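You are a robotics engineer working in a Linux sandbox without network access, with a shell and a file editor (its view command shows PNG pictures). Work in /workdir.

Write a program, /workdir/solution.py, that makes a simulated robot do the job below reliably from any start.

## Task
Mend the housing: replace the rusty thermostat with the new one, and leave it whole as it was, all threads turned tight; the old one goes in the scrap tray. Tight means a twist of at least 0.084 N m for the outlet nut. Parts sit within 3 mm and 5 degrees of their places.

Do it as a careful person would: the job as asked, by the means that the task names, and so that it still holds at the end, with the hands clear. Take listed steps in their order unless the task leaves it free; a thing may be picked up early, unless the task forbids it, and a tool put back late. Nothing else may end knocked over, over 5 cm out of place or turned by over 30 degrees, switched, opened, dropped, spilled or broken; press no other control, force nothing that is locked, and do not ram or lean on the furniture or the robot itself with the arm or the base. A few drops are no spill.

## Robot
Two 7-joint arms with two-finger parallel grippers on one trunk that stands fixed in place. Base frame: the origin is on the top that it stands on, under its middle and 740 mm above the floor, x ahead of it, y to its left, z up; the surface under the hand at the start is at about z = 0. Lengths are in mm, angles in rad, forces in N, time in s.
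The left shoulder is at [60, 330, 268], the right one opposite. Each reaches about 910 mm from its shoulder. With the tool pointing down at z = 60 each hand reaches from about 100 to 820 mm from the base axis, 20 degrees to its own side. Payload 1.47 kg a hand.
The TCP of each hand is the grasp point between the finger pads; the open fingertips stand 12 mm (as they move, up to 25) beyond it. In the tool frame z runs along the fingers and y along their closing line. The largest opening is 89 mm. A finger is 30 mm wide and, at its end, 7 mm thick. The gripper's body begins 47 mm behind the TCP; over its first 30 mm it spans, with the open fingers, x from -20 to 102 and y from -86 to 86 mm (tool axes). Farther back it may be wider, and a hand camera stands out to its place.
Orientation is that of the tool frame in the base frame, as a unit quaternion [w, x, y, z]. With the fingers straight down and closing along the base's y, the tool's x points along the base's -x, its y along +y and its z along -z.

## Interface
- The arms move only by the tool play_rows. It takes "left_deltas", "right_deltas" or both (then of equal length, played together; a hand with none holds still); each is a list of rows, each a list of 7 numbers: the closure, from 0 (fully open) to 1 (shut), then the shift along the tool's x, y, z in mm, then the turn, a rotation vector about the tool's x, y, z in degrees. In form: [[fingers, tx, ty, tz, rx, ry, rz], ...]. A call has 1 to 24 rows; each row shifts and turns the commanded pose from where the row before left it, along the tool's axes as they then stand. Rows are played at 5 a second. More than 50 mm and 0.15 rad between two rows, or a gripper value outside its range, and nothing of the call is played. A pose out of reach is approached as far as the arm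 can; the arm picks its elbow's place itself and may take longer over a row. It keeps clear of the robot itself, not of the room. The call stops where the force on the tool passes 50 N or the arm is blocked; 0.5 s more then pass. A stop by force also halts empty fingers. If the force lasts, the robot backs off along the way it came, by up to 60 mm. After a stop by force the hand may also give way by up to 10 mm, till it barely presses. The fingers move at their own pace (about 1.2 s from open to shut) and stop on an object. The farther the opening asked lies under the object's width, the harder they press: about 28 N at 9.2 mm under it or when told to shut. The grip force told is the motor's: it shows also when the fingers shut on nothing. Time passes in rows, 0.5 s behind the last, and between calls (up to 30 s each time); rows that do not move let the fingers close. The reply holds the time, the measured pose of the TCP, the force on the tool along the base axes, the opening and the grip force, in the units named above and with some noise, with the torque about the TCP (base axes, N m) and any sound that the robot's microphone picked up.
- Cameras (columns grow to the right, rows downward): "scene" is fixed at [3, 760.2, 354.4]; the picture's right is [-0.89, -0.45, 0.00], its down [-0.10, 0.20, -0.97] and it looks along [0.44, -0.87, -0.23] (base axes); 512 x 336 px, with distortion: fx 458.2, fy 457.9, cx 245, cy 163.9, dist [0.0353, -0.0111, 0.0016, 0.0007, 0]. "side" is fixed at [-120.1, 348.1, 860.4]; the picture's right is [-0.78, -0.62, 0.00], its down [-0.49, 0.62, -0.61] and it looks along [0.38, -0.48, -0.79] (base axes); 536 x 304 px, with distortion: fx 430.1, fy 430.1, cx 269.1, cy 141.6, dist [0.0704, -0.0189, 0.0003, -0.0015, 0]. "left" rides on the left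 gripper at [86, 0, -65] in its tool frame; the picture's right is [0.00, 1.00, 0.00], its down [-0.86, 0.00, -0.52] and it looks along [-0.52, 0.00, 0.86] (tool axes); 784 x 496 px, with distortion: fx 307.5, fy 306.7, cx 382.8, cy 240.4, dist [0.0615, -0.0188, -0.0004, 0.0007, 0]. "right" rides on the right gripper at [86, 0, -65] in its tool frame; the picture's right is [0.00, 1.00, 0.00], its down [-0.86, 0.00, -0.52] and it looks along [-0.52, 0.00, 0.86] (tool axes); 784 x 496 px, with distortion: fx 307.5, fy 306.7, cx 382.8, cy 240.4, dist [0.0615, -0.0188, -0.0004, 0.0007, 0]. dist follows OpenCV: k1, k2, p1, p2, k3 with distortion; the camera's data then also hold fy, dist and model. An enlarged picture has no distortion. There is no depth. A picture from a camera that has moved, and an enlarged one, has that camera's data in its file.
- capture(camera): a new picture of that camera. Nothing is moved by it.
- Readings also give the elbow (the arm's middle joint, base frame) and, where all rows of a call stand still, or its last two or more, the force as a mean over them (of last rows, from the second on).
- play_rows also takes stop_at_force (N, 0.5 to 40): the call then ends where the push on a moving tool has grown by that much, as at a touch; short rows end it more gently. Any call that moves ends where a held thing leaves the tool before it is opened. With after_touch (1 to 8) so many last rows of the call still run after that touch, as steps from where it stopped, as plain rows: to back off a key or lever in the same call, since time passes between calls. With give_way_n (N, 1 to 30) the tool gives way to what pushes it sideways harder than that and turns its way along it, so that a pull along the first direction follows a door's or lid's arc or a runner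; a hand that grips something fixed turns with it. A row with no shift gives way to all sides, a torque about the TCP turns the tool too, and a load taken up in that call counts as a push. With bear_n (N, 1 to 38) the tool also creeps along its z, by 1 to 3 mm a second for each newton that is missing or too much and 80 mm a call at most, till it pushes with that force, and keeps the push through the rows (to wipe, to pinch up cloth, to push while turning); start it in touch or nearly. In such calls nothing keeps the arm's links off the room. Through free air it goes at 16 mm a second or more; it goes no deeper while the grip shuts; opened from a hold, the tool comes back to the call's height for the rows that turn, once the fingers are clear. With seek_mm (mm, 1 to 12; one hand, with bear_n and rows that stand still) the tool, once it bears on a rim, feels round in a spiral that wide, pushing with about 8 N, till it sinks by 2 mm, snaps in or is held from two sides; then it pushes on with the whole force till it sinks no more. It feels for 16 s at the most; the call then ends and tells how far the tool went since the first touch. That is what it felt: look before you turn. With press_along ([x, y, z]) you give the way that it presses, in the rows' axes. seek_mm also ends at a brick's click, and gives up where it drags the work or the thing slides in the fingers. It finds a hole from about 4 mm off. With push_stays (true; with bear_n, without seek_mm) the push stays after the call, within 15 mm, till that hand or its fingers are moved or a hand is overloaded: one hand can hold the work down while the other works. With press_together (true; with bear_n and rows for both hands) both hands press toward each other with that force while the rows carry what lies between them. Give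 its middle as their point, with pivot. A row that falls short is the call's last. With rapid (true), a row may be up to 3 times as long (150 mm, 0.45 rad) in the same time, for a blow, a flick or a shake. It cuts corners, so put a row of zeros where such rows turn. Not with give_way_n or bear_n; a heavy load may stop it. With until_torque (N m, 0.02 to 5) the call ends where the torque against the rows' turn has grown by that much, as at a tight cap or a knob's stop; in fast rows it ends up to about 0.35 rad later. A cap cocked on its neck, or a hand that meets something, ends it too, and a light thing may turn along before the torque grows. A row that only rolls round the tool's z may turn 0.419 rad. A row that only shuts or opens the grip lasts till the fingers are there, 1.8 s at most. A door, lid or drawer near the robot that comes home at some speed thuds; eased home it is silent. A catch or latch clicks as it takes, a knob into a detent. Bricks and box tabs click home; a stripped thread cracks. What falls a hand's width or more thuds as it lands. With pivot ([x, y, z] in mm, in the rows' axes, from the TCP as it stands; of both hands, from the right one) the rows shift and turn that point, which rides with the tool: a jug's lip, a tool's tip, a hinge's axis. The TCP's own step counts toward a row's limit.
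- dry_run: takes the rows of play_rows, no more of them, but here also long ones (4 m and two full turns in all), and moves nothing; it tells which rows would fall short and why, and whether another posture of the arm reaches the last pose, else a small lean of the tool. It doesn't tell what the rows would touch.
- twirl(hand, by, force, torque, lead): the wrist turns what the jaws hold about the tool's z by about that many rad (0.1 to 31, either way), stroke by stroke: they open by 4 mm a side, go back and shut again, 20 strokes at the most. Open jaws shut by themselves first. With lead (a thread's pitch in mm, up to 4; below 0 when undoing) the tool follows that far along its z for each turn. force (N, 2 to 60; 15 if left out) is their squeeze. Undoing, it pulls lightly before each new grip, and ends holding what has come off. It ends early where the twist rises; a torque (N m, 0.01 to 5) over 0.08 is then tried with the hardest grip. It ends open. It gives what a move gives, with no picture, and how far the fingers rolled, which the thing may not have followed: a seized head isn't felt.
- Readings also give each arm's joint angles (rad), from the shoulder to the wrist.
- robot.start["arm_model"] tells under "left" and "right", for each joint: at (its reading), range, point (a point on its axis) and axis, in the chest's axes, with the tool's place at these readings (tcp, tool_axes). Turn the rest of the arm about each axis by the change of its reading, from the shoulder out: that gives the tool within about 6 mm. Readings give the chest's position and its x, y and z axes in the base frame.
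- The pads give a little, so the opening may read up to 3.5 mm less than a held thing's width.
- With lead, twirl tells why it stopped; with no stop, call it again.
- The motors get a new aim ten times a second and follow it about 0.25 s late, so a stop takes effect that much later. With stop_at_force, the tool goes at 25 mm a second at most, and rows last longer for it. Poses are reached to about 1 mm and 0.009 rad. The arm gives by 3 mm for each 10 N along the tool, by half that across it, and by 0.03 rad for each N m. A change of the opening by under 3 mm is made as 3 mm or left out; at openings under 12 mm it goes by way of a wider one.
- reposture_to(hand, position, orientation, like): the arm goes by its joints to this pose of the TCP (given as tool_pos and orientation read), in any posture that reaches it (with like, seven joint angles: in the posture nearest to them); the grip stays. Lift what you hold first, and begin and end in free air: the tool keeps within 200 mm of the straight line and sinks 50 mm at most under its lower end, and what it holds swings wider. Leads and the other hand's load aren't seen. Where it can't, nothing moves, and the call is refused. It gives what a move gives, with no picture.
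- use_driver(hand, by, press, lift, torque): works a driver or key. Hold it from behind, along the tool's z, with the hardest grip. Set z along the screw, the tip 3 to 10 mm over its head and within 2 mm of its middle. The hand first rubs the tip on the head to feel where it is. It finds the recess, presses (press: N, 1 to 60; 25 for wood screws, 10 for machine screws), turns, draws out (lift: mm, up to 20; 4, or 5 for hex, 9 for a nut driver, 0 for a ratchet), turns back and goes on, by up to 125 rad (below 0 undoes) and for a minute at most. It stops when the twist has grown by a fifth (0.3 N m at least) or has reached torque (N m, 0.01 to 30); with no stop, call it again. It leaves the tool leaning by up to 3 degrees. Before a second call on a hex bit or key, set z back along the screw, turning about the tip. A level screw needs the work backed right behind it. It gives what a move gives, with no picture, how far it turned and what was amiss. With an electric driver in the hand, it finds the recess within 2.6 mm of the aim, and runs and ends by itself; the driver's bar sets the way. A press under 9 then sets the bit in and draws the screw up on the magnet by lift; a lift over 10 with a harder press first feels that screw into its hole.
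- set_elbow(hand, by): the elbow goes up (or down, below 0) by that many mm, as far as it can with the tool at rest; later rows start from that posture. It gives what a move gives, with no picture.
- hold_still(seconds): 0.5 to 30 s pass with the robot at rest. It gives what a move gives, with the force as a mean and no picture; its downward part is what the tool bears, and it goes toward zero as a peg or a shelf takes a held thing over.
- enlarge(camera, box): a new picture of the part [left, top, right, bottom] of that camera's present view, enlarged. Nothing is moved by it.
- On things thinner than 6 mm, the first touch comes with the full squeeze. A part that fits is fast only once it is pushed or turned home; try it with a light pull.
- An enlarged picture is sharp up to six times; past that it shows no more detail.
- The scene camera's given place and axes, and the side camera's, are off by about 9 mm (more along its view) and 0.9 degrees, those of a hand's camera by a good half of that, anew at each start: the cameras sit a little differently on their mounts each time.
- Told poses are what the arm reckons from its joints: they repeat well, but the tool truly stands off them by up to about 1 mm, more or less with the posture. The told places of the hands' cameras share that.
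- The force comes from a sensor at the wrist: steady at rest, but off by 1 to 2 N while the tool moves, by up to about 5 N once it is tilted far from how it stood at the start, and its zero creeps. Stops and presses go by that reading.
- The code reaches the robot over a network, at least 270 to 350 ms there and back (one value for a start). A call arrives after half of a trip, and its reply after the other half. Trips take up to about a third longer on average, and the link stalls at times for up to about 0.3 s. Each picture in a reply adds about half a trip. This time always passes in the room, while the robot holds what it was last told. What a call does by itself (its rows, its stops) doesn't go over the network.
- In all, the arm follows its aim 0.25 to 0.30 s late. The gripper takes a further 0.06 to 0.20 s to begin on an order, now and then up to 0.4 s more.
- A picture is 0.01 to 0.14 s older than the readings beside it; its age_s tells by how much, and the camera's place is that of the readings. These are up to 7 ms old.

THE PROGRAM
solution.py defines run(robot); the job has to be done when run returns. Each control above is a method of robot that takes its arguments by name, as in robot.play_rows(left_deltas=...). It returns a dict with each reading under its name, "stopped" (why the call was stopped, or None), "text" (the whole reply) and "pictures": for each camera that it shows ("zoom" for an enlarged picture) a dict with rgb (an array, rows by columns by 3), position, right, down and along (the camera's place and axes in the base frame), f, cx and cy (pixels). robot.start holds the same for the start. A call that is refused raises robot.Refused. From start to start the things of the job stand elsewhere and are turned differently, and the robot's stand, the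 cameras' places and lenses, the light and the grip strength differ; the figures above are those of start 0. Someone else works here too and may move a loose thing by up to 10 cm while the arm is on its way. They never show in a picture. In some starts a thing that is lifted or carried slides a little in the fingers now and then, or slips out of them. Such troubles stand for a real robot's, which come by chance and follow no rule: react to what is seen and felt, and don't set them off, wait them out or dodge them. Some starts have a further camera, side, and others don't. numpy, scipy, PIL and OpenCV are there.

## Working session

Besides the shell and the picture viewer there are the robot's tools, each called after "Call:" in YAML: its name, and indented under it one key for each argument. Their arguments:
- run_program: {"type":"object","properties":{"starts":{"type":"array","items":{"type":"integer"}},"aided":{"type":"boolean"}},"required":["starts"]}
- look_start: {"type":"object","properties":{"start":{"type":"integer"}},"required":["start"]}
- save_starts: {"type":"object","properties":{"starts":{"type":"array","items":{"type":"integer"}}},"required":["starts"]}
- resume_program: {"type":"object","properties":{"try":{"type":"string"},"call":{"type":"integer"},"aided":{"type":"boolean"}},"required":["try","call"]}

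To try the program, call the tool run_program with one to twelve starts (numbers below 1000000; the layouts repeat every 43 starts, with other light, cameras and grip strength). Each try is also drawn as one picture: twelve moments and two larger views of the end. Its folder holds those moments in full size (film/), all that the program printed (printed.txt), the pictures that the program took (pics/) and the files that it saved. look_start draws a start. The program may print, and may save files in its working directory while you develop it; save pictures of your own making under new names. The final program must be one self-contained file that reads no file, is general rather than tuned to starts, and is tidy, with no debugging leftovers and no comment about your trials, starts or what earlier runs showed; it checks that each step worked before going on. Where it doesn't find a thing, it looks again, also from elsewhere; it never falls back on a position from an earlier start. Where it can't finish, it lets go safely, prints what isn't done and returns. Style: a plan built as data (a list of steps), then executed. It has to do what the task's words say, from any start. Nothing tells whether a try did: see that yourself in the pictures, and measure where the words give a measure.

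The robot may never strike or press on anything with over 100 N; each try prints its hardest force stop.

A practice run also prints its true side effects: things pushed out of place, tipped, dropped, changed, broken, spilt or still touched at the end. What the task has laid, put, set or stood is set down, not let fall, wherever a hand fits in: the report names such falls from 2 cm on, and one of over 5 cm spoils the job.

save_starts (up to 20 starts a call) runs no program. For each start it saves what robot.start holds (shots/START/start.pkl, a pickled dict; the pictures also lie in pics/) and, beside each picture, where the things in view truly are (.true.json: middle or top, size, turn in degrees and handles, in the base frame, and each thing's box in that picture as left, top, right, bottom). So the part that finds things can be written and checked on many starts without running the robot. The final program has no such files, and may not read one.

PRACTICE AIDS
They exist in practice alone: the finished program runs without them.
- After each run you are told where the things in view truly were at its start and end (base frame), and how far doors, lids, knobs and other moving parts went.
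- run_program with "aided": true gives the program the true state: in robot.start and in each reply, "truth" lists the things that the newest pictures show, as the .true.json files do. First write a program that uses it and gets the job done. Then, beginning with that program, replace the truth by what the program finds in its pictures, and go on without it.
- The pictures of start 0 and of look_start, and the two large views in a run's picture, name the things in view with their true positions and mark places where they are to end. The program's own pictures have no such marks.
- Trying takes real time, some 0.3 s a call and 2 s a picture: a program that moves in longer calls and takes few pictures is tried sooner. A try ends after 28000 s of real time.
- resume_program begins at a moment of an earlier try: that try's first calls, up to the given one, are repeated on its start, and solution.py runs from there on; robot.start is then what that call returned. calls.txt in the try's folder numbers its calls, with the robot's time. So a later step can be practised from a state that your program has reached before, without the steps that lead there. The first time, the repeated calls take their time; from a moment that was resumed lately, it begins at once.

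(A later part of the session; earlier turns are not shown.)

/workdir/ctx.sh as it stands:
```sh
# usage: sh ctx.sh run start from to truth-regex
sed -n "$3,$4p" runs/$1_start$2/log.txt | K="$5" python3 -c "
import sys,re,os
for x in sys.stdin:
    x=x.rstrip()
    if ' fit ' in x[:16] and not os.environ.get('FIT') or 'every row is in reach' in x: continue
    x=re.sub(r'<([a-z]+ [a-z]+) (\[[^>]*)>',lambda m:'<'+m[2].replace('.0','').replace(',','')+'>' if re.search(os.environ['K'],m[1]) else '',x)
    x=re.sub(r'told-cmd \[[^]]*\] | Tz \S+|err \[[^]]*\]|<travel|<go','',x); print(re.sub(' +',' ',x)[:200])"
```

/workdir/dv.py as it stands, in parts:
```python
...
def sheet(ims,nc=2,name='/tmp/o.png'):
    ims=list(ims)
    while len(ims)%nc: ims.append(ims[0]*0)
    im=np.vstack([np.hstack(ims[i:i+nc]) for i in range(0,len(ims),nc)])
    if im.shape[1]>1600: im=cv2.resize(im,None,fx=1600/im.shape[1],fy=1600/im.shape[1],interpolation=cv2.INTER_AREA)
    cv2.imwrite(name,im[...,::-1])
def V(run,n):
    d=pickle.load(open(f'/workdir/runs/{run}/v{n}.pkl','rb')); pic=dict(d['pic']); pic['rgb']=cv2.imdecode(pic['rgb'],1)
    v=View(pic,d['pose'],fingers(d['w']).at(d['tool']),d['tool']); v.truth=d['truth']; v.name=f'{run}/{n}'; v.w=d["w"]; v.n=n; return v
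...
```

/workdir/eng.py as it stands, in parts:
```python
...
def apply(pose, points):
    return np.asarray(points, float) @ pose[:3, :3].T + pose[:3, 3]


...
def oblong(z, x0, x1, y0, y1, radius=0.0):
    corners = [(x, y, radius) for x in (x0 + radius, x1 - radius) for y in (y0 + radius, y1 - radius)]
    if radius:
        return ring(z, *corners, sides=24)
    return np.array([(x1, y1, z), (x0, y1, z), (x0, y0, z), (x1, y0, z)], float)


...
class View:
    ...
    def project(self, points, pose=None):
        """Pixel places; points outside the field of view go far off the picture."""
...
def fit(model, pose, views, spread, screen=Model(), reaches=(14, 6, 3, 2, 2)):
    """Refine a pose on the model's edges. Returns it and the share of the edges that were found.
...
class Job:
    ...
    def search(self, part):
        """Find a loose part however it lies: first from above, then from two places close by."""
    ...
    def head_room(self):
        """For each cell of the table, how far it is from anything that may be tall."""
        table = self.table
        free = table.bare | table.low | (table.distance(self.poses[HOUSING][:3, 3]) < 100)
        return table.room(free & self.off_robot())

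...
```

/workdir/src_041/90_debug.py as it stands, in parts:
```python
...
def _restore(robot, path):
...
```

View /tmp/o.png

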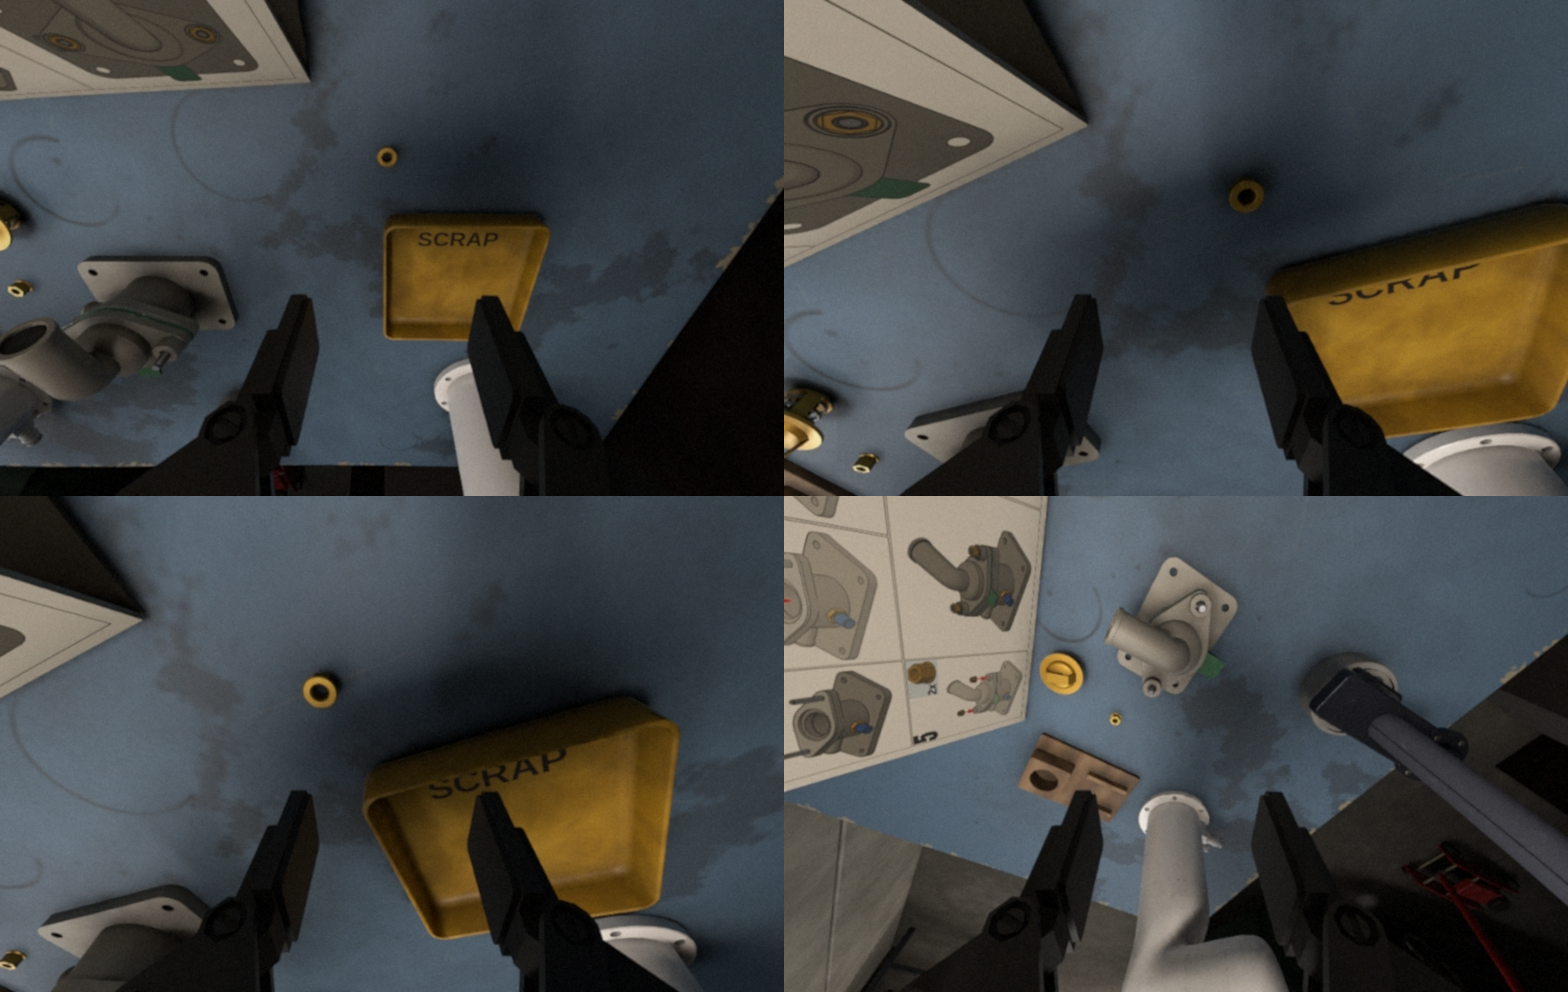

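```bash
cd /workdir && cat t29.py; grep -n "STEP\|TESTDROP\|setback" runs/041_start137/log.txt | cut -c1-140; grep -n " 345.0 " runs/041_start137/log.txt | cut -c1-170; grep -c "move<travel<go<\(set_down\|insert\)" runs/041_start137/log.txt
```

```text
# offline: lumps in the look-out pictures and sighting in the close pairs after each drop
from dv import *
import solution as s, re, glob, io, contextlib, time, sys
class R: start=None
KEY={'first nut':'nut','second nut':'nut','outlet':'water','gasket':'gasket','rusty thermostat':'rusty','new thermostat':'new th'}
STEP={3:s.NEW,4:s.NUTS[0],5:s.NUTS[1],6:s.OUTLET,7:s.GASKET,8:s.RUSTY,9:s.NEW,10:s.GASKET,11:s.OUTLET,12:s.NUTS[0],13:s.NUTS[1]}
def cases(pattern):
    for d in sorted(glob.glob(f'runs/{pattern}')):
        run=d[5:]; st=None; who=''; far=[]; close=[]; done=set()
        for l in open(d+'/log.txt'):
            if m:=re.match(r'=== STEP (\d+)',l): st=int(m[1]); far=[]; close=[]
            elif m:=re.match(r' *[\d.]+ #\d+ \w (\S+)',l): who=m[1]
            elif l.startswith('setback'): far=[]; close=[]
            elif m:=re.match(r' +#(\d+) look',l):
                if 'close_look' in who or 'close_views' in who:
                    close.append(int(m[1]))
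                    if len(close)==2: yield run,st,list(far),close; close=[]
                elif 'search' in who: far.append(int(m[1]))
if __name__=='__main__':
  seen=set(); ims=[]
  for run,st,far,close in cases(sys.argv[1]):
    part=STEP[st]; vs=[V(run,n) for n in close]; mid=(vs[0].tool[:3,3]+vs[1].tool[:3,3])/2
    T=[t for t in vs[0].truth if KEY[part.name] in t['name'] and 'centre' in t]
    if not T: continue
    t=min(T,key=lambda t:length(np.array(t['centre'][:2])-mid[:2])); c=np.array(t['centre'],float)
    key=(run,part.name,tuple((c//8).astype(int)))
    if length(c[:2]-mid[:2])>75 or key in seen: continue
    seen.add(key)
    j=s._restore(R,f'runs/{run}/state{st}.pkl'); j.seated.discard(part); j.upset.add(part); t0=time.time()
    with contextlib.redirect_stdout(io.StringIO()):
        fv=[V(run,n) for n in far[:2]]; tr=[j.traces(part,v) for v in fv]
        rank=[[round(length(p[:2]-c[:2])) for p in j.lumps(part,tr[:k+1],fv[0].tool[:3,3],(130,220)[k])] for k in range(len(tr))]
        t1=time.time(); pose,sc=j.sighting(part,vs,c+(8,-8,0))
    print(run[4:],close[0],part.name,'true',c.astype(int),t['tilt'],'|',pose is not None and f(pose),round(sc,2),'lumps',rank,'%.0f+%.0fs'%(t1-t0,time.time()-t1),flush=True)
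2:=== STEP 0 find the housing after call 0 t 0.0 cpu 1
26:=== STEP 1 choose the arm after call 6 t 9.8 cpu 6
29:=== STEP 2 calibrate the hand camera after call 7 t 15.1 cpu 6
65:=== STEP 3 find the new thermostat and stand it up after call 15 t 38.8 cpu 14
74:=== STEP 4 take off the first nut after call 17 t 43.8 cpu 20
135:=== STEP 5 take off the second nut after call 51 t 156.2 cpu 22
195:=== STEP 6 take off the outlet after call 85 t 261.9 cpu 23
233:TESTDROP outlet [320.0 -105.0 45.0 y29.8 t0.0]
234:setback (take off the outlet): the outlet has slipped out of the fingers
256:=== STEP 7 take off the gasket after call 122 t 377.8 cpu 34
273:TESTDROP gasket [170.4 -114.5 122.0 y112.5 t0.0]
274:setback (take off the gasket): the gasket has slipped out of the fingers
295:=== STEP 8 put the rusty thermostat in the scrap tray after call 142 t 425.4 cpu 42
331:=== STEP 9 seat the new thermostat after call 165 t 472.6 cpu 43
366:=== STEP 10 put the gasket back after call 183 t 507.7 cpu 45
372:setback (put the gasket back): the hand has no room at the gasket
396:setback (put the gasket back): the fingers have not got the gasket
422:setback (put the gasket back): the fingers have not got the gasket
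450:TESTDROP gasket [250.2 -64.0 321.0 y103.3 t0.7]
451:setback (put the gasket back): the gasket has slipped out of the fingers
528:setback (put the gasket back): the gasket is nowhere to be seen
595:setback (put the gasket back): the gasket is nowhere to be seen
673:setback (put the gasket back): the gasket is nowhere to be seen
740:setback (put the gasket back): the gasket is nowhere to be seen
741:=== STEP 15 take the hand away after call 338 t 1016.6 cpu 255
448: 623.0 #232 l move<travel<go<set_down<turn_over [231.1 -81.2 345.0 y132.3 t0.6] told-cmd [-0.61 -0.38 -0.12] F [0.1, -0.1, 0.1] Tz -0.02 w 0.0 q3,7 18 18 heard: thud,
449: 624.1 #233 l move<travel<go<set_down<turn_over [231.1 -81.2 345.0 y132.3 t0.6] told-cmd [-0.61 -0.38 -0.02] F [0.2, 0.1, 0.1] Tz -0.02 w 0.0 q3,7 18 18
452: 625.3 #234 l grip<free_hand<recover       [231.1 -81.2 345.0 y132.3 t0.6] told-cmd [-0.61 -0.38 -0.12] F [-0.1, 0.1, 0.0] Tz -0.02 w 12.1 q3,7 18 18
9
```

```bash
cd /workdir && FIT=0 sh ctx.sh 041 137 366 450 'gasket' | grep -v " fit " | cut -c1-150; cat > t39.py <<'E'
from t29 import *
ims=[]
for run,st in (('041_start137',10),('041_start140',10),('041_start178',5),('041_start134',9)):
    j=s._restore(R,f'runs/{run}/state{st}.pkl'); t=j.table
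    im=np.zeros((*t.SHAPE,3),np.uint8); im[t.bare]=(60,90,160); im[t.low&~t.bare]=(200,180,0); im[(j.head_room()>=25)]//=2; im[j.head_room()<=0]=(255,0,0)
    im=cv2.resize(im,None,fx=4,fy=4,interpolation=cv2.INTER_NEAREST)
    for p in j.poses:
        x,y=(j.poses[p][:2,3]-t.CORNER)/5*4+2; cv2.circle(im,(int(y),int(x)),5,(255,255,255),-1); cv2.putText(im,p.name[:6],(int(y),int(x)),0,.5,(255,255,255))
    ims.append(np.ascontiguousarray(im[:720,100:900]))
sheet(ims)
E
python3 t39.py
```

```text
=== STEP 10 put the gasket back after call 183 t 507.7 cpu 45
 510.9 #184 l move<locate<grasp [218.2 -93.6 205.0 y89.7 t0.1] F [0.0, 0.2, 0.0] w 33.1 q3,7 16 -21
 #185 look <[228 -88 2] 118 0> 
setback (put the gasket back): the hand has no room at the gasket
 513.1 #186 l grip<free_hand<recover [218.7 -93.6 205.0 y89.7 t0.3] F [0.2, 0.0, -0.3] w 45.2 q3,7 16 -21
 515.3 #187 l move<locate<recover [232.2 49.4 205.0 y89.7 t0.0] F [0.1, 0.0, 0.0] w 45.2 q3,7 8 -36
 #188 look <[228 -88 2] 118 0> 
 518.6 #189 l move<search<stand_up [218.0 -93.3 205.0 y89.8 t0.0] F [-0.1, 0.0, -0.2] w 60.1 q3,7 17 -21
 #190 look <[228 -88 2] 118 0> 
 529.5 #193 l move<turn_over<stand_up [196.4 -109.3 118.9 y118.1 t10.4] F [-0.3, -0.3, 0.2] w 33.1 q3,7 19 13
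 532.3 #194 l feel<turn_over<stand_up [196.4 -109.2 68.9 y118.1 t10.4] F [-0.1, 0.1, -0.3] w 33.1 q3,7 15 13
 #195 look <[228 -88 2] 118 0> 
 534.1 #196 l feel<close_on<turn_over<stand_up<grasp [197.1 -110.1 60.6 y117.9 t11.8] F [0.3, 0.0, -0.1] w 33.1 q3,7 15 13
 537.2 #197 l feel<close_on<turn_over<stand_up<grasp [197.1 -110.1 25.8 y117.9 t11.8] F [0.0, 0.8, 0.9] w 33.1 q3,7 14 14 stopped in row 10 (left hand
 538.3 #198 l move<close_on<turn_over<stand_up<grasp [197.1 -110.1 24.8 y117.9 t11.8] F [-0.3, 1.1, 2.8] w 33.1 q3,7 14 14
 540.2 #199 l grip<close_on<turn_over<stand_up<grasp [197.1 -110.1 24.8 y117.9 t11.8] F [-0.3, -0.3, 2.7] w 12.5 q3,7 14 14
setback (put the gasket back): the fingers have not got the gasket
 541.7 #200 l grip<free_hand<recover [197.1 -110.1 24.8 y117.9 t11.8] F [0.9, 0.0, 2.8] w 24.6 q3,7 14 14
 545.8 #201 l feel<free_hand<recover [197.2 -110.1 84.7 y117.9 t11.8] F [0.0, 0.3, -0.1] w 24.6 q3,7 16 12
 551.4 #202 l feel<free_hand<recover [197.2 -110.1 205.0 y117.9 t0.1] F [0.2, 0.1, -0.4] w 24.6 q3,7 17 10
 553.5 #203 l move<locate<recover [232.0 49.3 205.0 y117.9 t0.1] F [-0.2, -0.3, -0.1] w 24.6 q3,7 7 -7
 #204 look <[237 -99 2] 100 0> 
 557.1 #205 l move<search<stand_up [218.0 -93.2 205.0 y117.8 t0.0] F [0.1, 0.1, -0.4] w 60.5 q3,7 16 7
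 #206 look <[237 -99 2] 100 0> 
 567.4 #209 l move<turn_over<stand_up [207.5 -121.3 119.4 y129.2 t9.8] F [0.0, 0.1, -0.1] w 33.5 q3,7 17 22
 570.3 #210 l feel<turn_over<stand_up [207.5 -121.2 69.4 y129.2 t9.8] F [0.0, 0.2, 0.0] w 33.5 q3,7 17 23
 #211 look <[237 -99 2] 100 0> 
 572.2 #212 l feel<close_on<turn_over<stand_up<grasp [208.8 -121.4 60.6 y128.9 t11.9] F [0.2, 0.1, 0.1] w 33.5 q3,7 17 21
 575.4 #213 l feel<close_on<turn_over<stand_up<grasp [208.7 -121.5 26.2 y128.9 t11.9] F [-0.1, 0.7, 1.1] w 33.5 q3,7 16 22 stopped in row 10 (left han
 576.5 #214 l move<close_on<turn_over<stand_up<grasp [208.7 -121.5 25.2 y128.9 t11.9] F [-0.3, 1.2, 2.6] w 33.5 q3,7 16 22
 578.1 #215 l grip<close_on<turn_over<stand_up<grasp [208.7 -121.5 25.2 y128.9 t11.9] F [1.4, 1.3, 3.5] w 15.2 q3,7 16 22
setback (put the gasket back): the fingers have not got the gasket
 580.0 #216 l grip<free_hand<recover [208.7 -121.5 25.2 y128.9 t11.9] F [0.2, 0.3, -0.3] w 27.3 q3,7 16 22
 584.1 #217 l feel<free_hand<recover [208.8 -121.5 85.2 y128.9 t11.9] F [0.2, 0.1, -0.1] w 27.3 q3,7 17 21
 589.9 #218 l feel<free_hand<recover [208.7 -121.5 205.0 y128.9 t0.0] F [0.1, 0.4, -0.1] w 27.3 q3,7 19 21
 592.1 #219 l move<locate<recover [232.3 49.5 205.0 y128.9 t0.0] F [0.4, 0.2, -0.1] w 27.3 q3,7 10 3
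 #220 look <[246 -105 2] 88 0> 
 595.7 #221 l move<search<stand_up [226.0 -101.3 205.0 y129.0 t0.0] F [0.1, 0.3, -0.1] w 60.5 q3,7 20 18
 #222 look <[246 -105 2] 88 0> 
 605.8 #225 l move<turn_over<stand_up [211.7 -115.4 120.3 y117.2 t2.1] F [0.4, -0.2, 0.3] w 33.1 q3,7 21 11
 608.6 #226 l feel<turn_over<stand_up [211.7 -115.4 70.3 y117.2 t2.1] F [-0.2, -0.1, -0.2] w 33.1 q3,7 20 14
 #227 look <[246 -105 2] 88 0> 
 610.5 #228 l feel<close_on<turn_over<stand_up<grasp [212.4 -116.0 61.6 y116.9 t0.7] F [0.3, -0.1, 0.5] w 33.1 q3,7 17 12
 613.4 #229 l feel<close_on<turn_over<stand_up<grasp [212.1 -116.1 24.6 y116.9 t0.7] F [0.0, 0.4, 0.0] w 33.1 q3,7 16 14
 615.1 #230 l grip<close_on<turn_over<stand_up<grasp [212.1 -116.1 24.6 y116.9 t0.7] F [0.2, -0.4, 0.7] w 17.2 q3,7 16 14
 617.4 #231 l feel<lift<turn_over<stand_up [212.0 -116.2 49.6 y116.9 t0.7] F [0.3, 0.0, -0.3] w 17.2 q3,7 17 13
 623.0 #232 l move<set_down<turn_over [231.1 -81.2 345.0 y132.3 t0.6] F [0.1, -0.1, 0.1] w 0.0 q3,7 18 18 heard: thud, thud, thud
 624.1 #233 l move<set_down<turn_over [231.1 -81.2 345.0 y132.3 t0.6] F [0.2, 0.1, 0.1] w 0.0 q3,7 18 18
TESTDROP gasket [250.2 -64.0 321.0 y103.3 t0.7]
```

View /tmp/o.png

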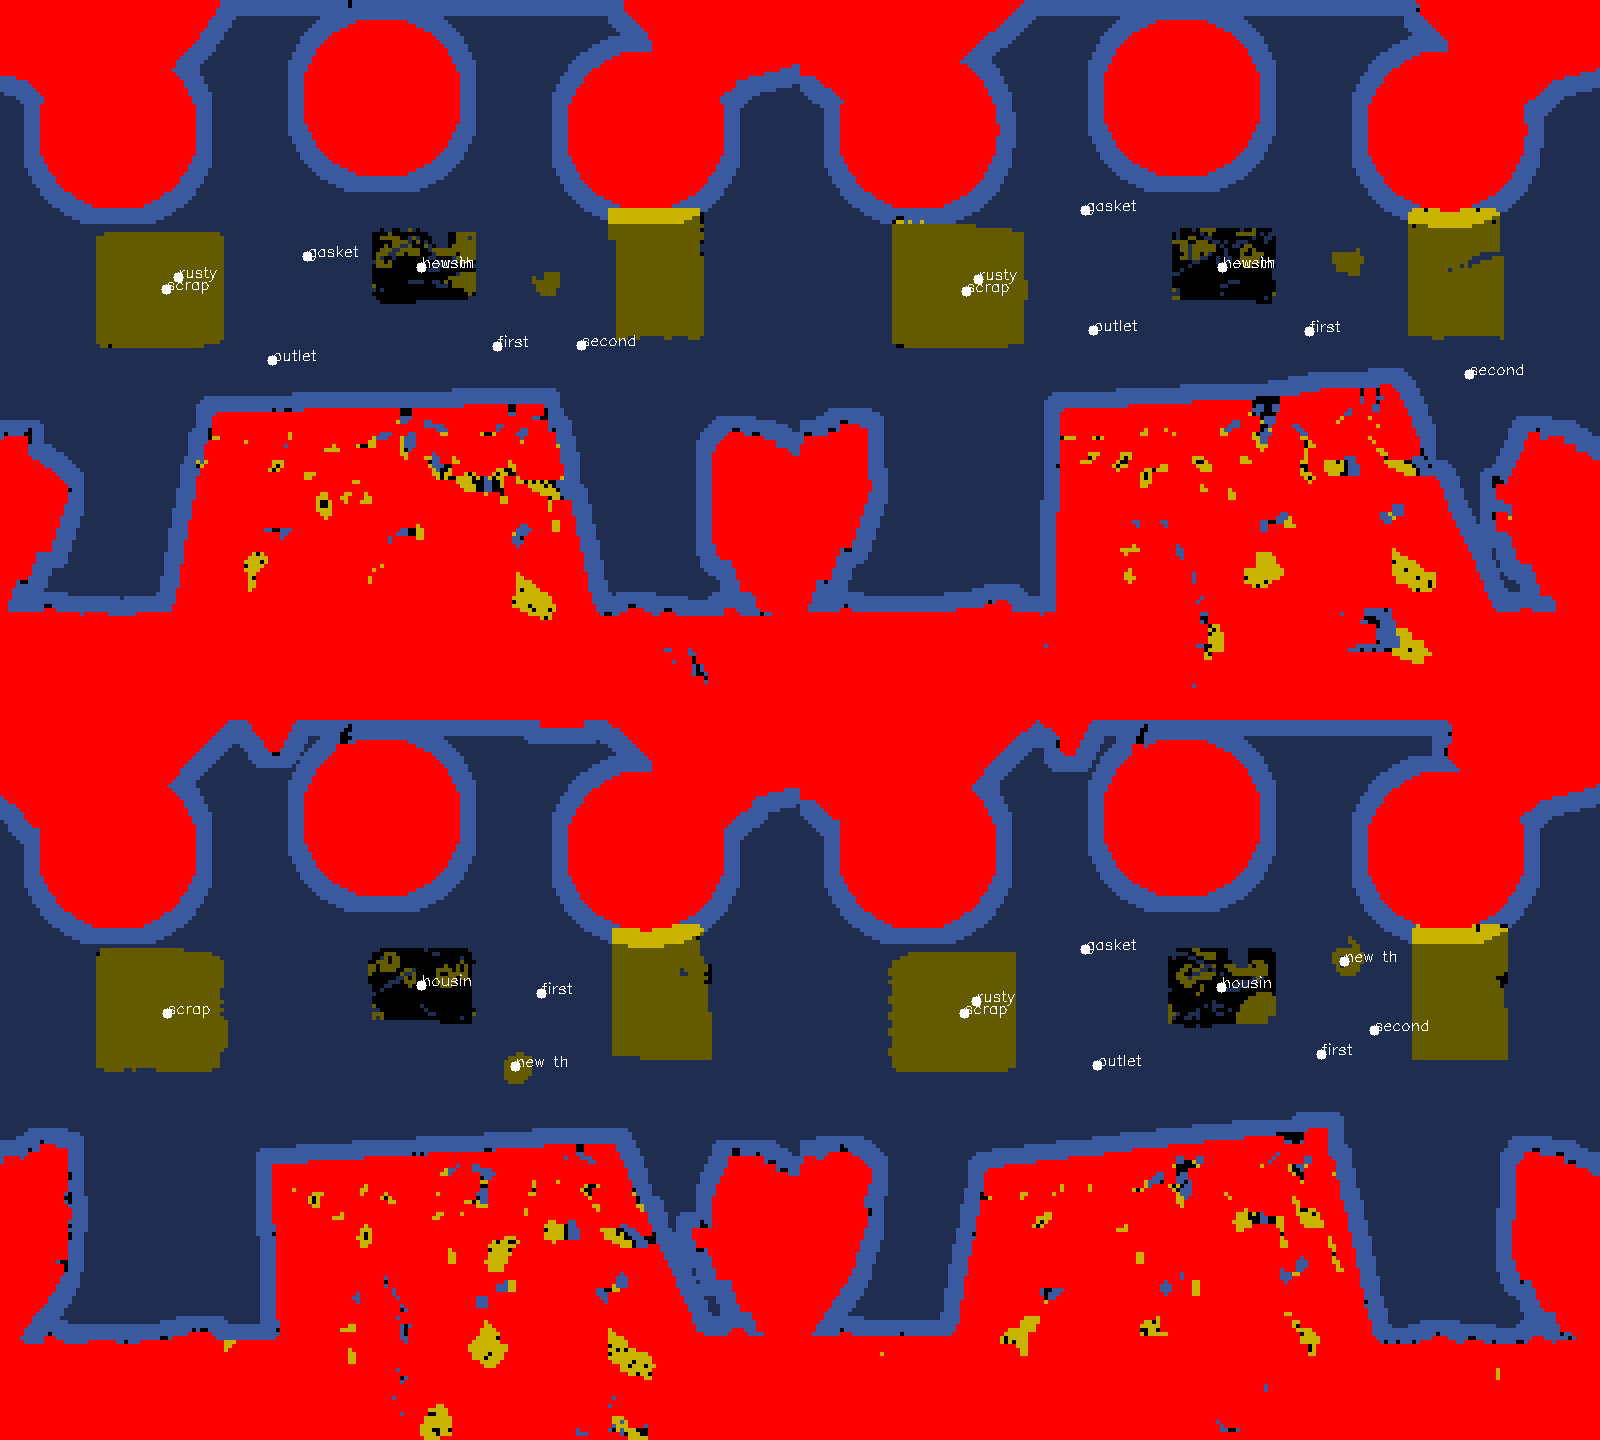

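```bash
cd /workdir && grep -n "STEP\|TESTDROP\|setback" runs/041_start140/log.txt | cut -c1-120 | sed -n 8,30p; N=$(grep -n "TESTDROP new" runs/041_start140/log.txt | cut -d: -f1); FIT=1 sh ctx.sh 041 140 $N $((N+22)) 'new th|gasket' | cut -c1-260; N=$(grep -n "STEP 7" runs/041_start140/log.txt | cut -d: -f1); sh ctx.sh 041 140 $N $((N+32)) 'gasket' | cut -c1-200 | tail -12
```

```text
236:=== STEP 7 take off the gasket after call 116 t 337.7 cpu 25
268:=== STEP 8 put the rusty thermostat in the scrap tray after call 136 t 377.2 cpu 27
289:TESTDROP rusty thermostat [240.4 -140.5 122.0 y100.9 t0.0]
290:setback (put the rusty thermostat in the scrap tray): the rusty thermostat has slipped out of the fingers
339:=== STEP 9 seat the new thermostat after call 177 t 462.2 cpu 36
357:TESTDROP new thermostat [231.4 50.5 116.2 y89.4 t0.2]
358:setback (seat the new thermostat): the new thermostat has slipped out of the fingers
366:=== STEP 10 put the gasket back after call 192 t 491.7 cpu 37
385:TESTDROP gasket [232.1 21.3 122.0 y-106.4 t0.1]
386:setback (put the gasket back): the gasket has slipped out of the fingers
435:setback (put the gasket back): the left arm was stopped: stopped in row 5 (left hand): the arm was blocked (arm near
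442:setback (put the gasket back): the left arm fell short of its goal
449:setback (put the gasket back): the left arm fell short of its goal
456:setback (put the gasket back): the left arm fell short of its goal
463:setback (put the gasket back): the left arm fell short of its goal
470:setback (put the gasket back): the left arm fell short of its goal
477:setback (put the gasket back): the left arm fell short of its goal
478:=== STEP 15 take the hand away after call 262 t 643.1 cpu 59
480:setback (take the hand away): the left arm fell short of its goal
TESTDROP new thermostat [231.4 50.5 116.2 y89.4 t0.2]
setback (seat the new thermostat): the new thermostat has slipped out of the fingers
 490.6 #190 l grip<free_hand<recover [231.4 49.6 172.2 y90.8 t0.3] F [-0.3, 0.0, 0.1] w 12.1 q3,7 4 -32
 491.7 #191 l move<locate<recover [231.4 50.5 205.0 y90.8 t0.1] F [-0.2, -0.3, -0.1] w 12.1 q3,7 4 -32
 #192 look <[230 52 72] -76 58> <[170 -118 2] 105 0> 
 fit model [231.6 50.4 0.6 y-90.7 t0.1] sup 0.91 moved [ 0.14 -0.12 0.58]
 fit model [231.6 50.4 0.6 y-90.7 t0.1] sup 0.91 moved [-0. -0. 0.58]
 fit new thermostat [231.2 49.9 35.2 y-85.5 t0.0] sup 0.52 moved [-0.28 -0.45 -0.39]
done: seat the new thermostat
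=== STEP 10 put the gasket back after call 192 t 491.7 cpu 37
 495.2 #193 l move<locate<grasp [160.1 -120.4 205.0 y90.9 t0.0] F [-0.6, 0.2, 0.0] w 32.8 q3,7 18 -12
 #194 look <[230 52 72] -76 58> <[170 -118 2] 105 0> 
 fit model [160.8 -120.3 -0.3 y104.4 t0.0] sup 0.86 moved [-0.02 0.02 -0.11]
 fit model [172.2 -131.2 0.7 y-101.3 t0.1] sup 0.10 moved [-0.39 1.43 0.55]
 fit model [193.9 -87.7 0.5 y-14.5 t0.0] sup 0.18 moved [0.01 0.62 0.15]
 499.5 #195 l move<grasp<put_on [210.2 -107.7 117.0 y14.3 t0.0] F [-0.4, -0.1, -0.1] w 32.8 q3,7 16 -93
 502.4 #196 l feel<grasp<put_on [210.2 -107.7 67.0 y14.3 t0.0] F [-0.2, 0.0, 0.5] w 32.8 q3,7 12 -91
 #197 look <[230 52 72] -76 58> <[170 -118 2] 105 0> 
 fit gasket [159.7 -119.9 0.2 y104.2 t0.0] sup 0.77 moved [-1.05 0.41 -0.42]
 504.1 #198 l feel<close_on<grasp<put_on [209.2 -107.4 59.6 y14.2 t0.1] F [-0.5, 0.1, 0.1] w 32.8 q3,7 12 -91
 507.3 #199 l feel<close_on<grasp<put_on [209.2 -107.4 24.1 y14.2 t0.1] F [-0.6, 0.7, 0.6] w 32.8 q3,7 11 -90 stopped in row 10 (left hand): the force on the tool changed by as much as was asked; the 
 508.4 #200 l move<close_on<grasp<put_on [209.2 -107.4 23.1 y14.2 t0.1] F [-0.8, 1.0, 2.4] w 32.8 q3,7 11 -89
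 510.1 #201 l grip<close_on<grasp<put_on [209.2 -107.4 23.1 y14.2 t0.1] F [-0.8, 0.7, 2.8] w 23.9 q3,7 11 -89
 362.5 #127 l move<set_down<put_away [209.4 -107.3 117.0 y14.4 t0.1] F [0.0, -0.2, -0.5] w 23.9 q3,7 -2 -95
 365.5 #128 l feel<set_down<put_away [209.5 -107.3 67.0 y14.4 t0.1] F [0.1, -0.4, -0.5] w 23.9 q3,7 -6 -96
 #129 look <[170 -118 47] 105 0> 
 367.2 #130 l move<set_down<put_away<lay_aside [209.6 -107.4 64.3 y14.6 t0.4] F [0.1, -0.2, -0.1] w 23.9 q3,7 -6 -96
 369.5 #131 l feel<set_down<put_away<lay_aside [209.6 -107.4 36.3 y14.6 t0.4] F [-0.1, -0.1, -0.3] w 23.9 q3,7 -6 -96
 371.9 #132 l feel<set_down<put_away<lay_aside [209.6 -107.4 25.0 y14.6 t0.4] F [0.0, -0.4, -0.1] w 23.9 q3,7 -5 -96 stopped in row 7 (left hand): the force on the tool changed by as much as was asked
 373.4 #133 l grip<back_off<let_go<set_down<put_away [209.6 -107.4 25.0 y14.6 t0.4] F [-0.3, -0.1, -0.1] w 32.8 q3,7 -5 -96
 374.9 #134 l move<back_off<let_go<set_down<put_away [209.6 -107.5 70.0 y14.6 t0.4] F [0.0, -0.4, -0.2] w 32.8 q3,7 -5 -95
 377.2 #135 l move<locate<lay_aside [159.9 -120.0 205.0 y14.6 t0.1] F [0.0, 0.0, -0.1] w 32.8 q3,7 -0 -88
 #136 look <[170 -118 2] 105 0> 
done: take off the gasket
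=== STEP 8 put the rusty thermostat in the scrap tray after call 136 t 377.2 cpu 27
```

```bash
cd /workdir && N=$(grep -n "STEP 9" runs/041_start134/log.txt | cut -d: -f1); FIT=1 sh ctx.sh 041 134 $N $((N+22)) 'new th' | cut -c1-260; cat t26.py; grep -h "would meet\|stretched\|joint" runs/04[01]_start*/log.txt | grep -o "row [0-9]*: [^;]*" | cut -d: -f2 | sort | uniq -c
```

```text
=== STEP 9 seat the new thermostat after call 161 t 433.0 cpu 33
 437.5 #162 l move<locate<grasp [198.9 202.7 205.0 y107.5 t0.0] F [0.5, -0.7, -0.1] w 30.0 q3,7 -5 -25
 #163 look <[197 202 21] -133 0> 
 fit model [198.6 201.4 2.8 y47.7 t0.1] sup 0.93 moved [ 0.03 -0.07 0.28]
 fit model [198.5 201.6 1.9 y10.4 t0.0] sup 0.80 moved [1.08 3.03 2.02]
 fit model [190.3 211.6 0.1 y39.4 t0.0] sup 0.36 moved [0.58 0.84 0.35]
 442.1 #164 l move<grasp<put_on [198.5 201.4 151.3 y47.7 t0.0] F [0.5, -0.6, -0.3] w 30.0 q3,7 -22 -71
 443.4 #165 set_elbow {'hand': 'left', 'by': 150} -> {'tool_pos': [197.9, 201.7, 153.1], 'elbow': [-82.0, 521.0, 446.0], 'wrist_torque': [0.14, 0.02, 0.01], 'gripper_width': 30.0} left hand out of rea
 446.3 #166 l feel<grasp<put_on [198.5 201.4 101.3 y47.7 t0.0] F [0.1, -0.8, -0.1] w 30.0 q3,7 -11 -82
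 #167 look <[197 202 21] -133 0> 
 fit new thermostat [197.9 201.8 0.2 y47.2 t0.1] sup 0.84 moved [-0.64 0.43 -0.15]
 448.1 #168 l feel<close_on<grasp<put_on [197.9 201.8 93.7 y47.2 t0.0] F [0.5, -0.2, 0.0] w 30.0 q3,7 -10 -82
 450.9 #169 l feel<close_on<grasp<put_on [197.9 201.8 56.7 y47.2 t0.0] F [0.7, -0.7, 0.1] w 30.0 q3,7 -50 -59
 452.6 #170 l grip<close_on<grasp<put_on [197.9 201.8 56.7 y47.2 t0.0] F [0.7, -0.3, 0.0] w 0.0 q3,7 -50 -59
setback (seat the new thermostat): the fingers have not got the new thermostat
 454.1 #171 l grip<free_hand<recover [197.9 201.8 56.7 y47.2 t0.0] F [0.7, -0.3, 0.1] w 12.0 q3,7 -50 -59
 458.1 #172 l feel<free_hand<recover [197.9 201.8 116.7 y47.2 t0.0] F [-0.1, -0.7, -0.2] w 12.0 q3,7 -39 -61
 460.4 #173 l move<locate<recover [231.4 49.6 205.0 y47.2 t0.0] F [0.4, -0.4, 0.2] w 12.0 q3,7 -36 -56
 461.9 #174 set_elbow {'hand': 'left', 'by': 150} -> {'tool_pos': [231.2, 49.7, 205.8], 'elbow': [53.0, 422.1, 550.9], 'wrist_torque': [0.05, -0.03, 0.0], 'gripper_width': 12.0} left hand out of reach
 #175 look <[122 188 21] -135 0> 
 fit model [231.5 49.7 0.6 y-89.8 t0.1] sup 0.92 moved [0.02 0.12 0.57]
 fit model [231.5 49.7 0.6 y-89.8 t0.2] sup 0.92 moved [ 0. -0. 0.57]
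 fit new thermostat [231.0 49.2 37.9 y-92.2 t0.1] sup 0.55 moved [-0.42 -0.51 2.33]
# colour share and support of seated / not seated parts in logged views
from dv import *
import glob,os,re,collections
import solution as s, io, contextlib
class R: start=None
res=collections.defaultdict(list)
for run in sorted(os.path.basename(r) for r in glob.glob('runs/033_start*')):
    log=open(f'runs/{run}/log.txt').read()
    if 'NOT DONE' in log or not os.path.exists(f'runs/{run}/state14.pkl'): continue
    steps={int(m[1]):int(m[2]) for m in re.finditer(r'=== STEP (\d+) .* after call (\d+)',log)}
    ns=sorted(int(os.path.basename(p)[1:-4]) for p in glob.glob(f'runs/{run}/v*.pkl'))
    L=log.split('\n')
    def test(tag,st,part,n,seat_before):
        j=s._restore(R,f'runs/{run}/state{st}.pkl'); v=V(run,n); j.seated.add(part); j.held=None
        with contextlib.redirect_stdout(io.StringIO()):
            try: j.follow_housing(v); p=j.measure(part,v) if 0 else None
            except s.Setback: res[tag,part.name].append('nohousing'); return
            try: p=j.measure(part,v); ok=1
            except s.Setback: p=j.pose(part); ok=0
        res[tag,part.name].append((ok,round(float(part.shows(v,p)),2)))
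    for st,part in ((9,s.NEW),(10,s.GASKET),(11,s.OUTLET)):
        test('on',st+1,part,max(n for n in ns if n<=steps[st+1]),1)
    for st,part in ((12,s.NUTS[0]),(13,s.NUTS[1])):
        c=[int(re.search(r'#(\d+)',l)[1]) for l in L if 'let_go<put_on' in l and steps[st]<int(re.search(r'#(\d+)',l)[1])<steps[st+1]][-1]
        test('on',st+1,part,min(n for n in ns if n>c),1)
    # from the look-out over the housing
    for st,part in ((4,s.NUTS[0]),(5,s.NUTS[1]),(6,s.OUTLET),(7,s.GASKET)):
        test('far on',st,part,min(n for n in ns if n>steps[st]),1)
    test('far off',6,s.NUTS[0],min(n for n in ns if n>steps[6]),0)
    test('far off',7,s.OUTLET,min(n for n in ns if n>steps[7]),0)
    n=[n for n in ns if n>steps[8]][1]; test('far on',8,s.RUSTY,n,1); test('far off',8,s.GASKET,n,0)
    c=[int(re.search(r'#(\d+)',l)[1]) for l in L if '<insert' in l and steps[9]<int(re.search(r'#(\d+)',l)[1])][0]
    test('off',9,s.RUSTY,min(n for n in ns if n>c),0)
for k,v in res.items(): print(k,v)
      1  joint 1 at its end (1 is at the shoulder)
      1  joint 1, 7 at its end (1 is at the shoulder)
      1  joint 7 at its end (1 is at the shoulder)
      1  the arm is stretched
    141  the arm would meet the other arm
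      7  the arm would meet the robot's body
```

```bash
cd /workdir && cat > t40.py <<'E'
import glob,re,collections
res=collections.defaultdict(list)
for d in sorted(glob.glob('runs/03[38]_start*')+glob.glob('runs/04[01]_start*')):
    L=open(d+'/log.txt').read().split('\n')
    for i,l in enumerate(L):
        if re.search(r' #\d+ \w move<back_off<let_go<put_on|move<locate<recover',l):
            k=i+1
            while k<len(L) and not re.match(r' *[\d.]+ #\d+ \w |done|setback|===',L[k]): k+=1
            blk=L[i+1:k]; fits=[re.search(r'fit ((?:\w+ )?\w+) \[(\S+) (\S+) (\S+) .*sup ([\d.]+)',x) for x in blk if ' fit ' in x and 'fit model' not in x]
            look=[x for x in blk if ' look ' in x]
            if not fits or not look: continue
            name=fits[0][1]; best=max(fits,key=lambda m:float(m[5])); key={'first nut':'nut','second nut':'nut','outlet':'water','gasket':'gasket','rusty thermostat':'rusty','new thermostat':'new th'}[name]
            on=False
            for m in re.finditer(r'<([^<\[]*) \[([^\]]*)\] (\S+) (\S+)>',look[-1]):
                if key in m[1]:
                    c=eval('['+m[2]+']'); zz={'nut':(88,101),'water':(93,101),'gasket':(62,66),'rusty':(54,58),'new th':(54,58)}[key]
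                    if abs(c[0]-float(best[2]))<25 and abs(c[1]-float(best[3]))<25 and zz[0]<=c[2]<=zz[1] and (float(m[4])<8 or float(m[4])>172 and key=='gasket'): on=True
            res[key,'recover' if 'recover' in l else 'put',on].append(float(best[5]))
for k in sorted(res): print(k,len(res[k]),sorted(res[k])[:12],'...',sorted(res[k])[-6:])
E
python3 t40.py; sh ctx.sh 041 140 386 442 'gasket' | cut -c1-230
```

```text
('gasket', 'put', True) 28 [0.65, 0.65, 0.66, 0.66, 0.66, 0.67, 0.67, 0.68, 0.68, 0.68, 0.68, 0.69] ... [0.72, 0.73, 0.74, 0.74, 0.75, 0.75]
('new th', 'put', True) 34 [0.79, 0.79, 0.82, 0.82, 0.84, 0.84, 0.85, 0.85, 0.85, 0.86, 0.86, 0.87] ... [0.92, 0.92, 0.92, 0.92, 0.93, 0.93]
('nut', 'put', True) 54 [0.64, 0.68, 0.69, 0.71, 0.72, 0.74, 0.75, 0.75, 0.76, 0.76, 0.76, 0.77] ... [0.89, 0.89, 0.89, 0.89, 0.9, 0.91]
('water', 'put', False) 26 [0.73, 0.73, 0.75, 0.78, 0.8, 0.81, 0.81, 0.81, 0.81, 0.82, 0.83, 0.83] ... [0.86, 0.88, 0.88, 0.88, 0.89, 0.9]
setback (put the gasket back): the gasket has slipped out of the fingers
 523.0 #207 l grip<free_hand<recover [182.7 36.0 146.3 y163.8 t0.1] F [-0.6, 0.1, 0.0] w 12.1 q3,7 20 43
 526.1 #208 l feel<free_hand<recover [182.8 36.0 190.0 y163.8 t0.1] F [-0.8, 0.1, -0.1] w 12.1 q3,7 19 42
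 527.9 #209 l move<locate<recover [231.6 50.4 205.0 y163.8 t0.0] F [-0.7, 0.1, 0.2] w 12.1 q3,7 14 36
 #210 look <[219 -4 52] -127 56> 
 531.0 #211 l move<search<stand_up [232.1 21.3 205.0 y163.8 t0.0] F [-0.4, 0.4, 0.1] w 59.9 q3,7 16 39
 #212 look <[219 -4 52] -127 56> 
 538.9 #213 l move<close_views<search [190.0 31.8 206.2 y-180.0 t0.0] F [-0.6, 0.2, 0.2] w 59.9 q3,7 21 57
 540.1 #214 set_elbow {'hand': 'left', 'by': 150} -> {'tool_pos': [189.6, 31.4, 206.8], 'elbow': [-26.0, 385.9, 547.2], 'wrist_torque': [-0.03, -0.07, 0.0], 'gripper_width': 59.9} left hand out of rea
 #215 look <[219 -4 52] -127 56> 
 544.3 #216 l feel<close_views<search<stand_up<grasp [189.9 -38.2 206.1 y-180.0 t0.0] F [-0.7, 0.4, -0.1] w 59.9 q3,7 27 64
 #217 look <[219 -4 52] -127 56> 
 dry 6 left hand would fall short: row 2, 3, 4, 5, 6 (row 2: the arm would meet the other arm; short by 7.0 mm and 0.227 rad; another posture of the arm reac
 565.7 #222 l move<turn_over<stand_up [168.1 -41.6 154.5 y-37.9 t118.1] F [-0.3, -0.1, 0.8] w 38.0 q3,7 41 -103
 568.6 #223 l feel<turn_over<stand_up [168.1 -41.7 104.5 y-37.9 t118.1] F [-0.4, 0.2, 0.4] w 38.0 q3,7 40 -103
 #224 look <[219 -4 52] -127 56> 
 570.3 #225 l feel<close_on<turn_over<stand_up<grasp [170.7 -37.6 99.6 y-37.8 t118.7] F [-0.3, -0.1, 0.4] w 38.0 q3,7 40 -103
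 573.2 #226 l feel<close_on<turn_over<stand_up<grasp [187.9 -15.5 75.4 y-37.8 t118.7] F [-0.4, 0.0, 0.3] w 38.0 q3,7 40 -105
 574.9 #227 l grip<close_on<turn_over<stand_up<grasp [187.9 -15.5 75.4 y-37.8 t118.7] F [-0.3, 0.0, 0.2] w 23.9 q3,7 40 -105
 577.2 #228 l feel<lift<turn_over<stand_up [187.9 -15.5 100.4 y-37.8 t118.7] F [-0.4, 0.2, 0.0] w 23.9 q3,7 41 -105
 585.1 #230 l move<set_down<turn_over [164.7 -180.7 121.5 y150.1 t8.0] F [-0.6, -0.2, 0.2] w 23.9 q3,7 20 48
 588.0 #231 l feel<set_down<turn_over [164.6 -180.7 71.5 y150.1 t8.0] F [-0.6, 0.0, 0.2] w 23.9 q3,7 19 49
 #232 look <[127 -160 63] 61 20> 
 589.6 #233 l move<set_down<turn_over<stand_up<grasp [164.9 -180.5 68.6 y150.1 t7.6] F [-0.5, 0.0, 0.3] w 23.9 q3,7 19 49
 592.1 #234 l feel<set_down<turn_over<stand_up<grasp [164.9 -180.6 40.6 y150.1 t7.6] F [-0.5, 0.2, -0.1] w 23.9 q3,7 19 49
 594.8 #235 l feel<set_down<turn_over<stand_up<grasp [164.9 -180.6 26.7 y150.1 t7.6] F [-0.4, 0.2, 0.8] w 23.9 q3,7 18 50 stopped in row 9 (left hand): the force on the tool changed by as much as was 
 596.2 #236 l grip<back_off<let_go<set_down<turn_over [164.9 -180.6 26.7 y150.1 t7.6] F [-0.5, 0.0, 0.3] w 38.0 q3,7 18 50
 597.8 #237 l move<back_off<let_go<set_down<turn_over [165.0 -180.3 71.7 y150.1 t7.6] F [-0.6, 0.1, 0.1] w 38.0 q3,7 19 49
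 599.5 #238 l move<search<stand_up [155.2 -176.8 203.2 y149.9 t5.9] F [-2.2, -0.5, 1.2] w 59.9 q3,7 22 49 left hand out of reach, approached as far as the arm can: row 5 (row 5: the arm would meet the
setback (put the gasket back): the left arm was stopped: stopped in row 5 (left hand): the arm was blocked (arm near the other arm); the commanded pose is now the measured one
 601.0 #239 l grip<free_hand<recover [155.2 -176.8 203.2 y149.9 t5.9] F [-0.4, 0.1, 0.1] w 72.0 q3,7 22 49 stops so far: 1
 603.4 #240 l move<locate<recover [231.5 50.5 205.0 y149.8 t0.1] F [-0.4, -0.1, 0.3] w 72.0 q3,7 11 24 stops so far: 1
 #241 look <[124 -159 2] 60 0> 
setback (put the gasket back): the left arm fell short of its goal
```

```bash
cd /workdir && for s in 186 142; do N=$(grep -n "TESTDROP rusty" runs/041_start$s/log.txt | cut -d: -f1); FIT=1 sh ctx.sh 041 $s $N $((N+15)) 'rusty' | cut -c1-150; done; python3 - <<'E'
from t29 import *
import os
ims=[]
for d in sorted(glob.glob('runs/04[01]_start*')):
    log=open(d+'/log.txt').read(); m=re.search(r'#(\d+) look[^\n]*\n(?: +fit[^\n]*\n)*done: put the rusty',log)
    if not m: continue
    v=V(d[5:],int(m[1])); j=s._restore(R,f'{d}/state8.pkl'); j.seated.discard(s.RUSTY)
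    px=v.project(apply(j.poses[s.TRAY],oblong(20,-85,85,-85,85))); lo=np.maximum(px.min(0),0).astype(int); hi=np.minimum(px.max(0),v.size).astype(int)
    im=v.rgb.copy(); im2=im.copy(); im2[v.colours['rust']]=(255,0,255)
    ims.append(cv2.resize(np.hstack([im[lo[1]:hi[1],lo[0]:hi[0]],im2[lo[1]:hi[1],lo[0]:hi[0]]]),(400,200))); cv2.putText(ims[-1],d[5:],(5,15),0,.5,(255,255,255))
sheet(ims,4)
E
```

```text
TESTDROP rusty thermostat [237.0 -85.3 122.0 y97.5 t0.0]
setback (put the rusty thermostat in the scrap tray): the rusty thermostat has slipped out of the fingers
 462.4 #162 l grip<free_hand<recover [237.0 -85.2 178.3 y97.5 t0.0] F [-0.2, 0.0, -0.2] w 12.0 q3,7 9 -16
 464.2 #163 l move<locate<recover [230.6 48.4 205.0 y97.5 t0.0] F [0.1, 0.5, 0.1] w 12.0 q3,7 2 -25
 #164 look <[231 -42 21] -87 0> 
 fit model [230.8 48.2 0.1 y-90.1 t0.1] sup 0.93 moved [ 0.15 -0.22 0.06]
 fit model [230.8 48.2 0.1 y-90.1 t0.1] sup 0.93 moved [ 0. -0. 0.06]
 fit rusty thermostat [230.9 47.4 37.0 y-100.4 t0.2] sup 0.57 moved [ 0.13 -0.74 1.91]
 467.9 #165 l move<locate<scrap [259.9 -270.7 205.0 y97.6 t0.0] F [-0.3, 0.1, -0.3] w 12.0 q3,7 11 -7
 #166 look <[231 -42 21] -87 0> 
 fit model [259.4 -268.2 1.5 y68.2 t0.1] sup 0.28 moved [-0.1 -1.83 -0.29]
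 fit model [264.9 -274.5 3.2 y81.2 t0.1] sup 0.36 moved [-1.75 3.17 0.41]
 fit model [256.5 -281.0 -1.7 y78.6 t0.1] sup 0.40 moved [0.78 1.18 0.14]
 fit model [261.0 -271.1 -1.3 y89.8 t0.1] sup 0.96 moved [ 1.05 -0.36 -1.26]
done: put the rusty thermostat in the scrap tray
=== STEP 9 seat the new thermostat after call 166 t 467.9 cpu 43
TESTDROP rusty thermostat [244.9 -255.3 99.0 y107.5 t0.0]
setback (put the rusty thermostat in the scrap tray): the rusty thermostat has slipped out of the fingers
 724.0 #254 l grip<free_hand<recover [244.9 -255.3 155.3 y107.5 t0.1] F [-0.2, 0.0, 0.1] w 12.0 q3,7 6 2
 726.8 #255 l feel<free_hand<recover [244.8 -255.3 190.0 y107.5 t0.1] F [-0.2, 0.2, 0.2] w 12.0 q3,7 6 2
 729.5 #256 l move<locate<recover [231.1 50.8 205.0 y107.5 t0.1] F [-0.4, 0.2, 0.4] w 12.0 q3,7 -2 -13
 #257 look 
 fit model [231.1 50.6 0.2 y-89.0 t0.1] sup 0.95 moved [ 0.06 -0.21 0.17]
 fit model [231.1 50.6 0.2 y-89.0 t0.1] sup 0.95 moved [-0. 0. 0.17]
 fit rusty thermostat [231.1 49.9 37.0 y-97.5 t0.1] sup 0.52 moved [ 0. -0.64 1.83]
 733.4 #258 l move<locate<scrap [259.9 -270.2 205.0 y107.7 t0.0] F [-0.3, 0.2, 0.4] w 12.0 q3,7 5 1
 #259 look <[257 -260 25] -48 0> 
 fit model [261.1 -269.1 -1.2 y0.1 t0.0] sup 0.97 moved [ 0. 0. -0.]
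 fit model [256.2 -269.6 4.2 y5.5 t0.1] sup 0.33 moved [ 2.48 0.27 -0.48]
 fit model [242.7 -259.4 0.1 y63.0 t0.1] sup 0.18 moved [-0.78 -2.67 -0.51]
done: put the rusty thermostat in the scrap tray
=== STEP 9 seat the new thermostat after call 259 t 733.4 cpu 129Traceback (most recent call last):
  File "<stdin>", line 8, in <module>
KeyError: Part(name='scrap tray', model=<solution.Model object at 0x7f28d0c6f6b0>, alone=<solution.Model object at 0x7f28ce6bc690>, period=90, round=False, radius=70.0, seat=None, entry=0.0, grasp=None, downs=(), pinches=(), sway=0.0, sides=(array([[1., 0., 0., 0.],
       [0., 1., 0., 0.],
       [0., 0., 1., 0.],
       [0., 0., 0., 1.]]),))
```

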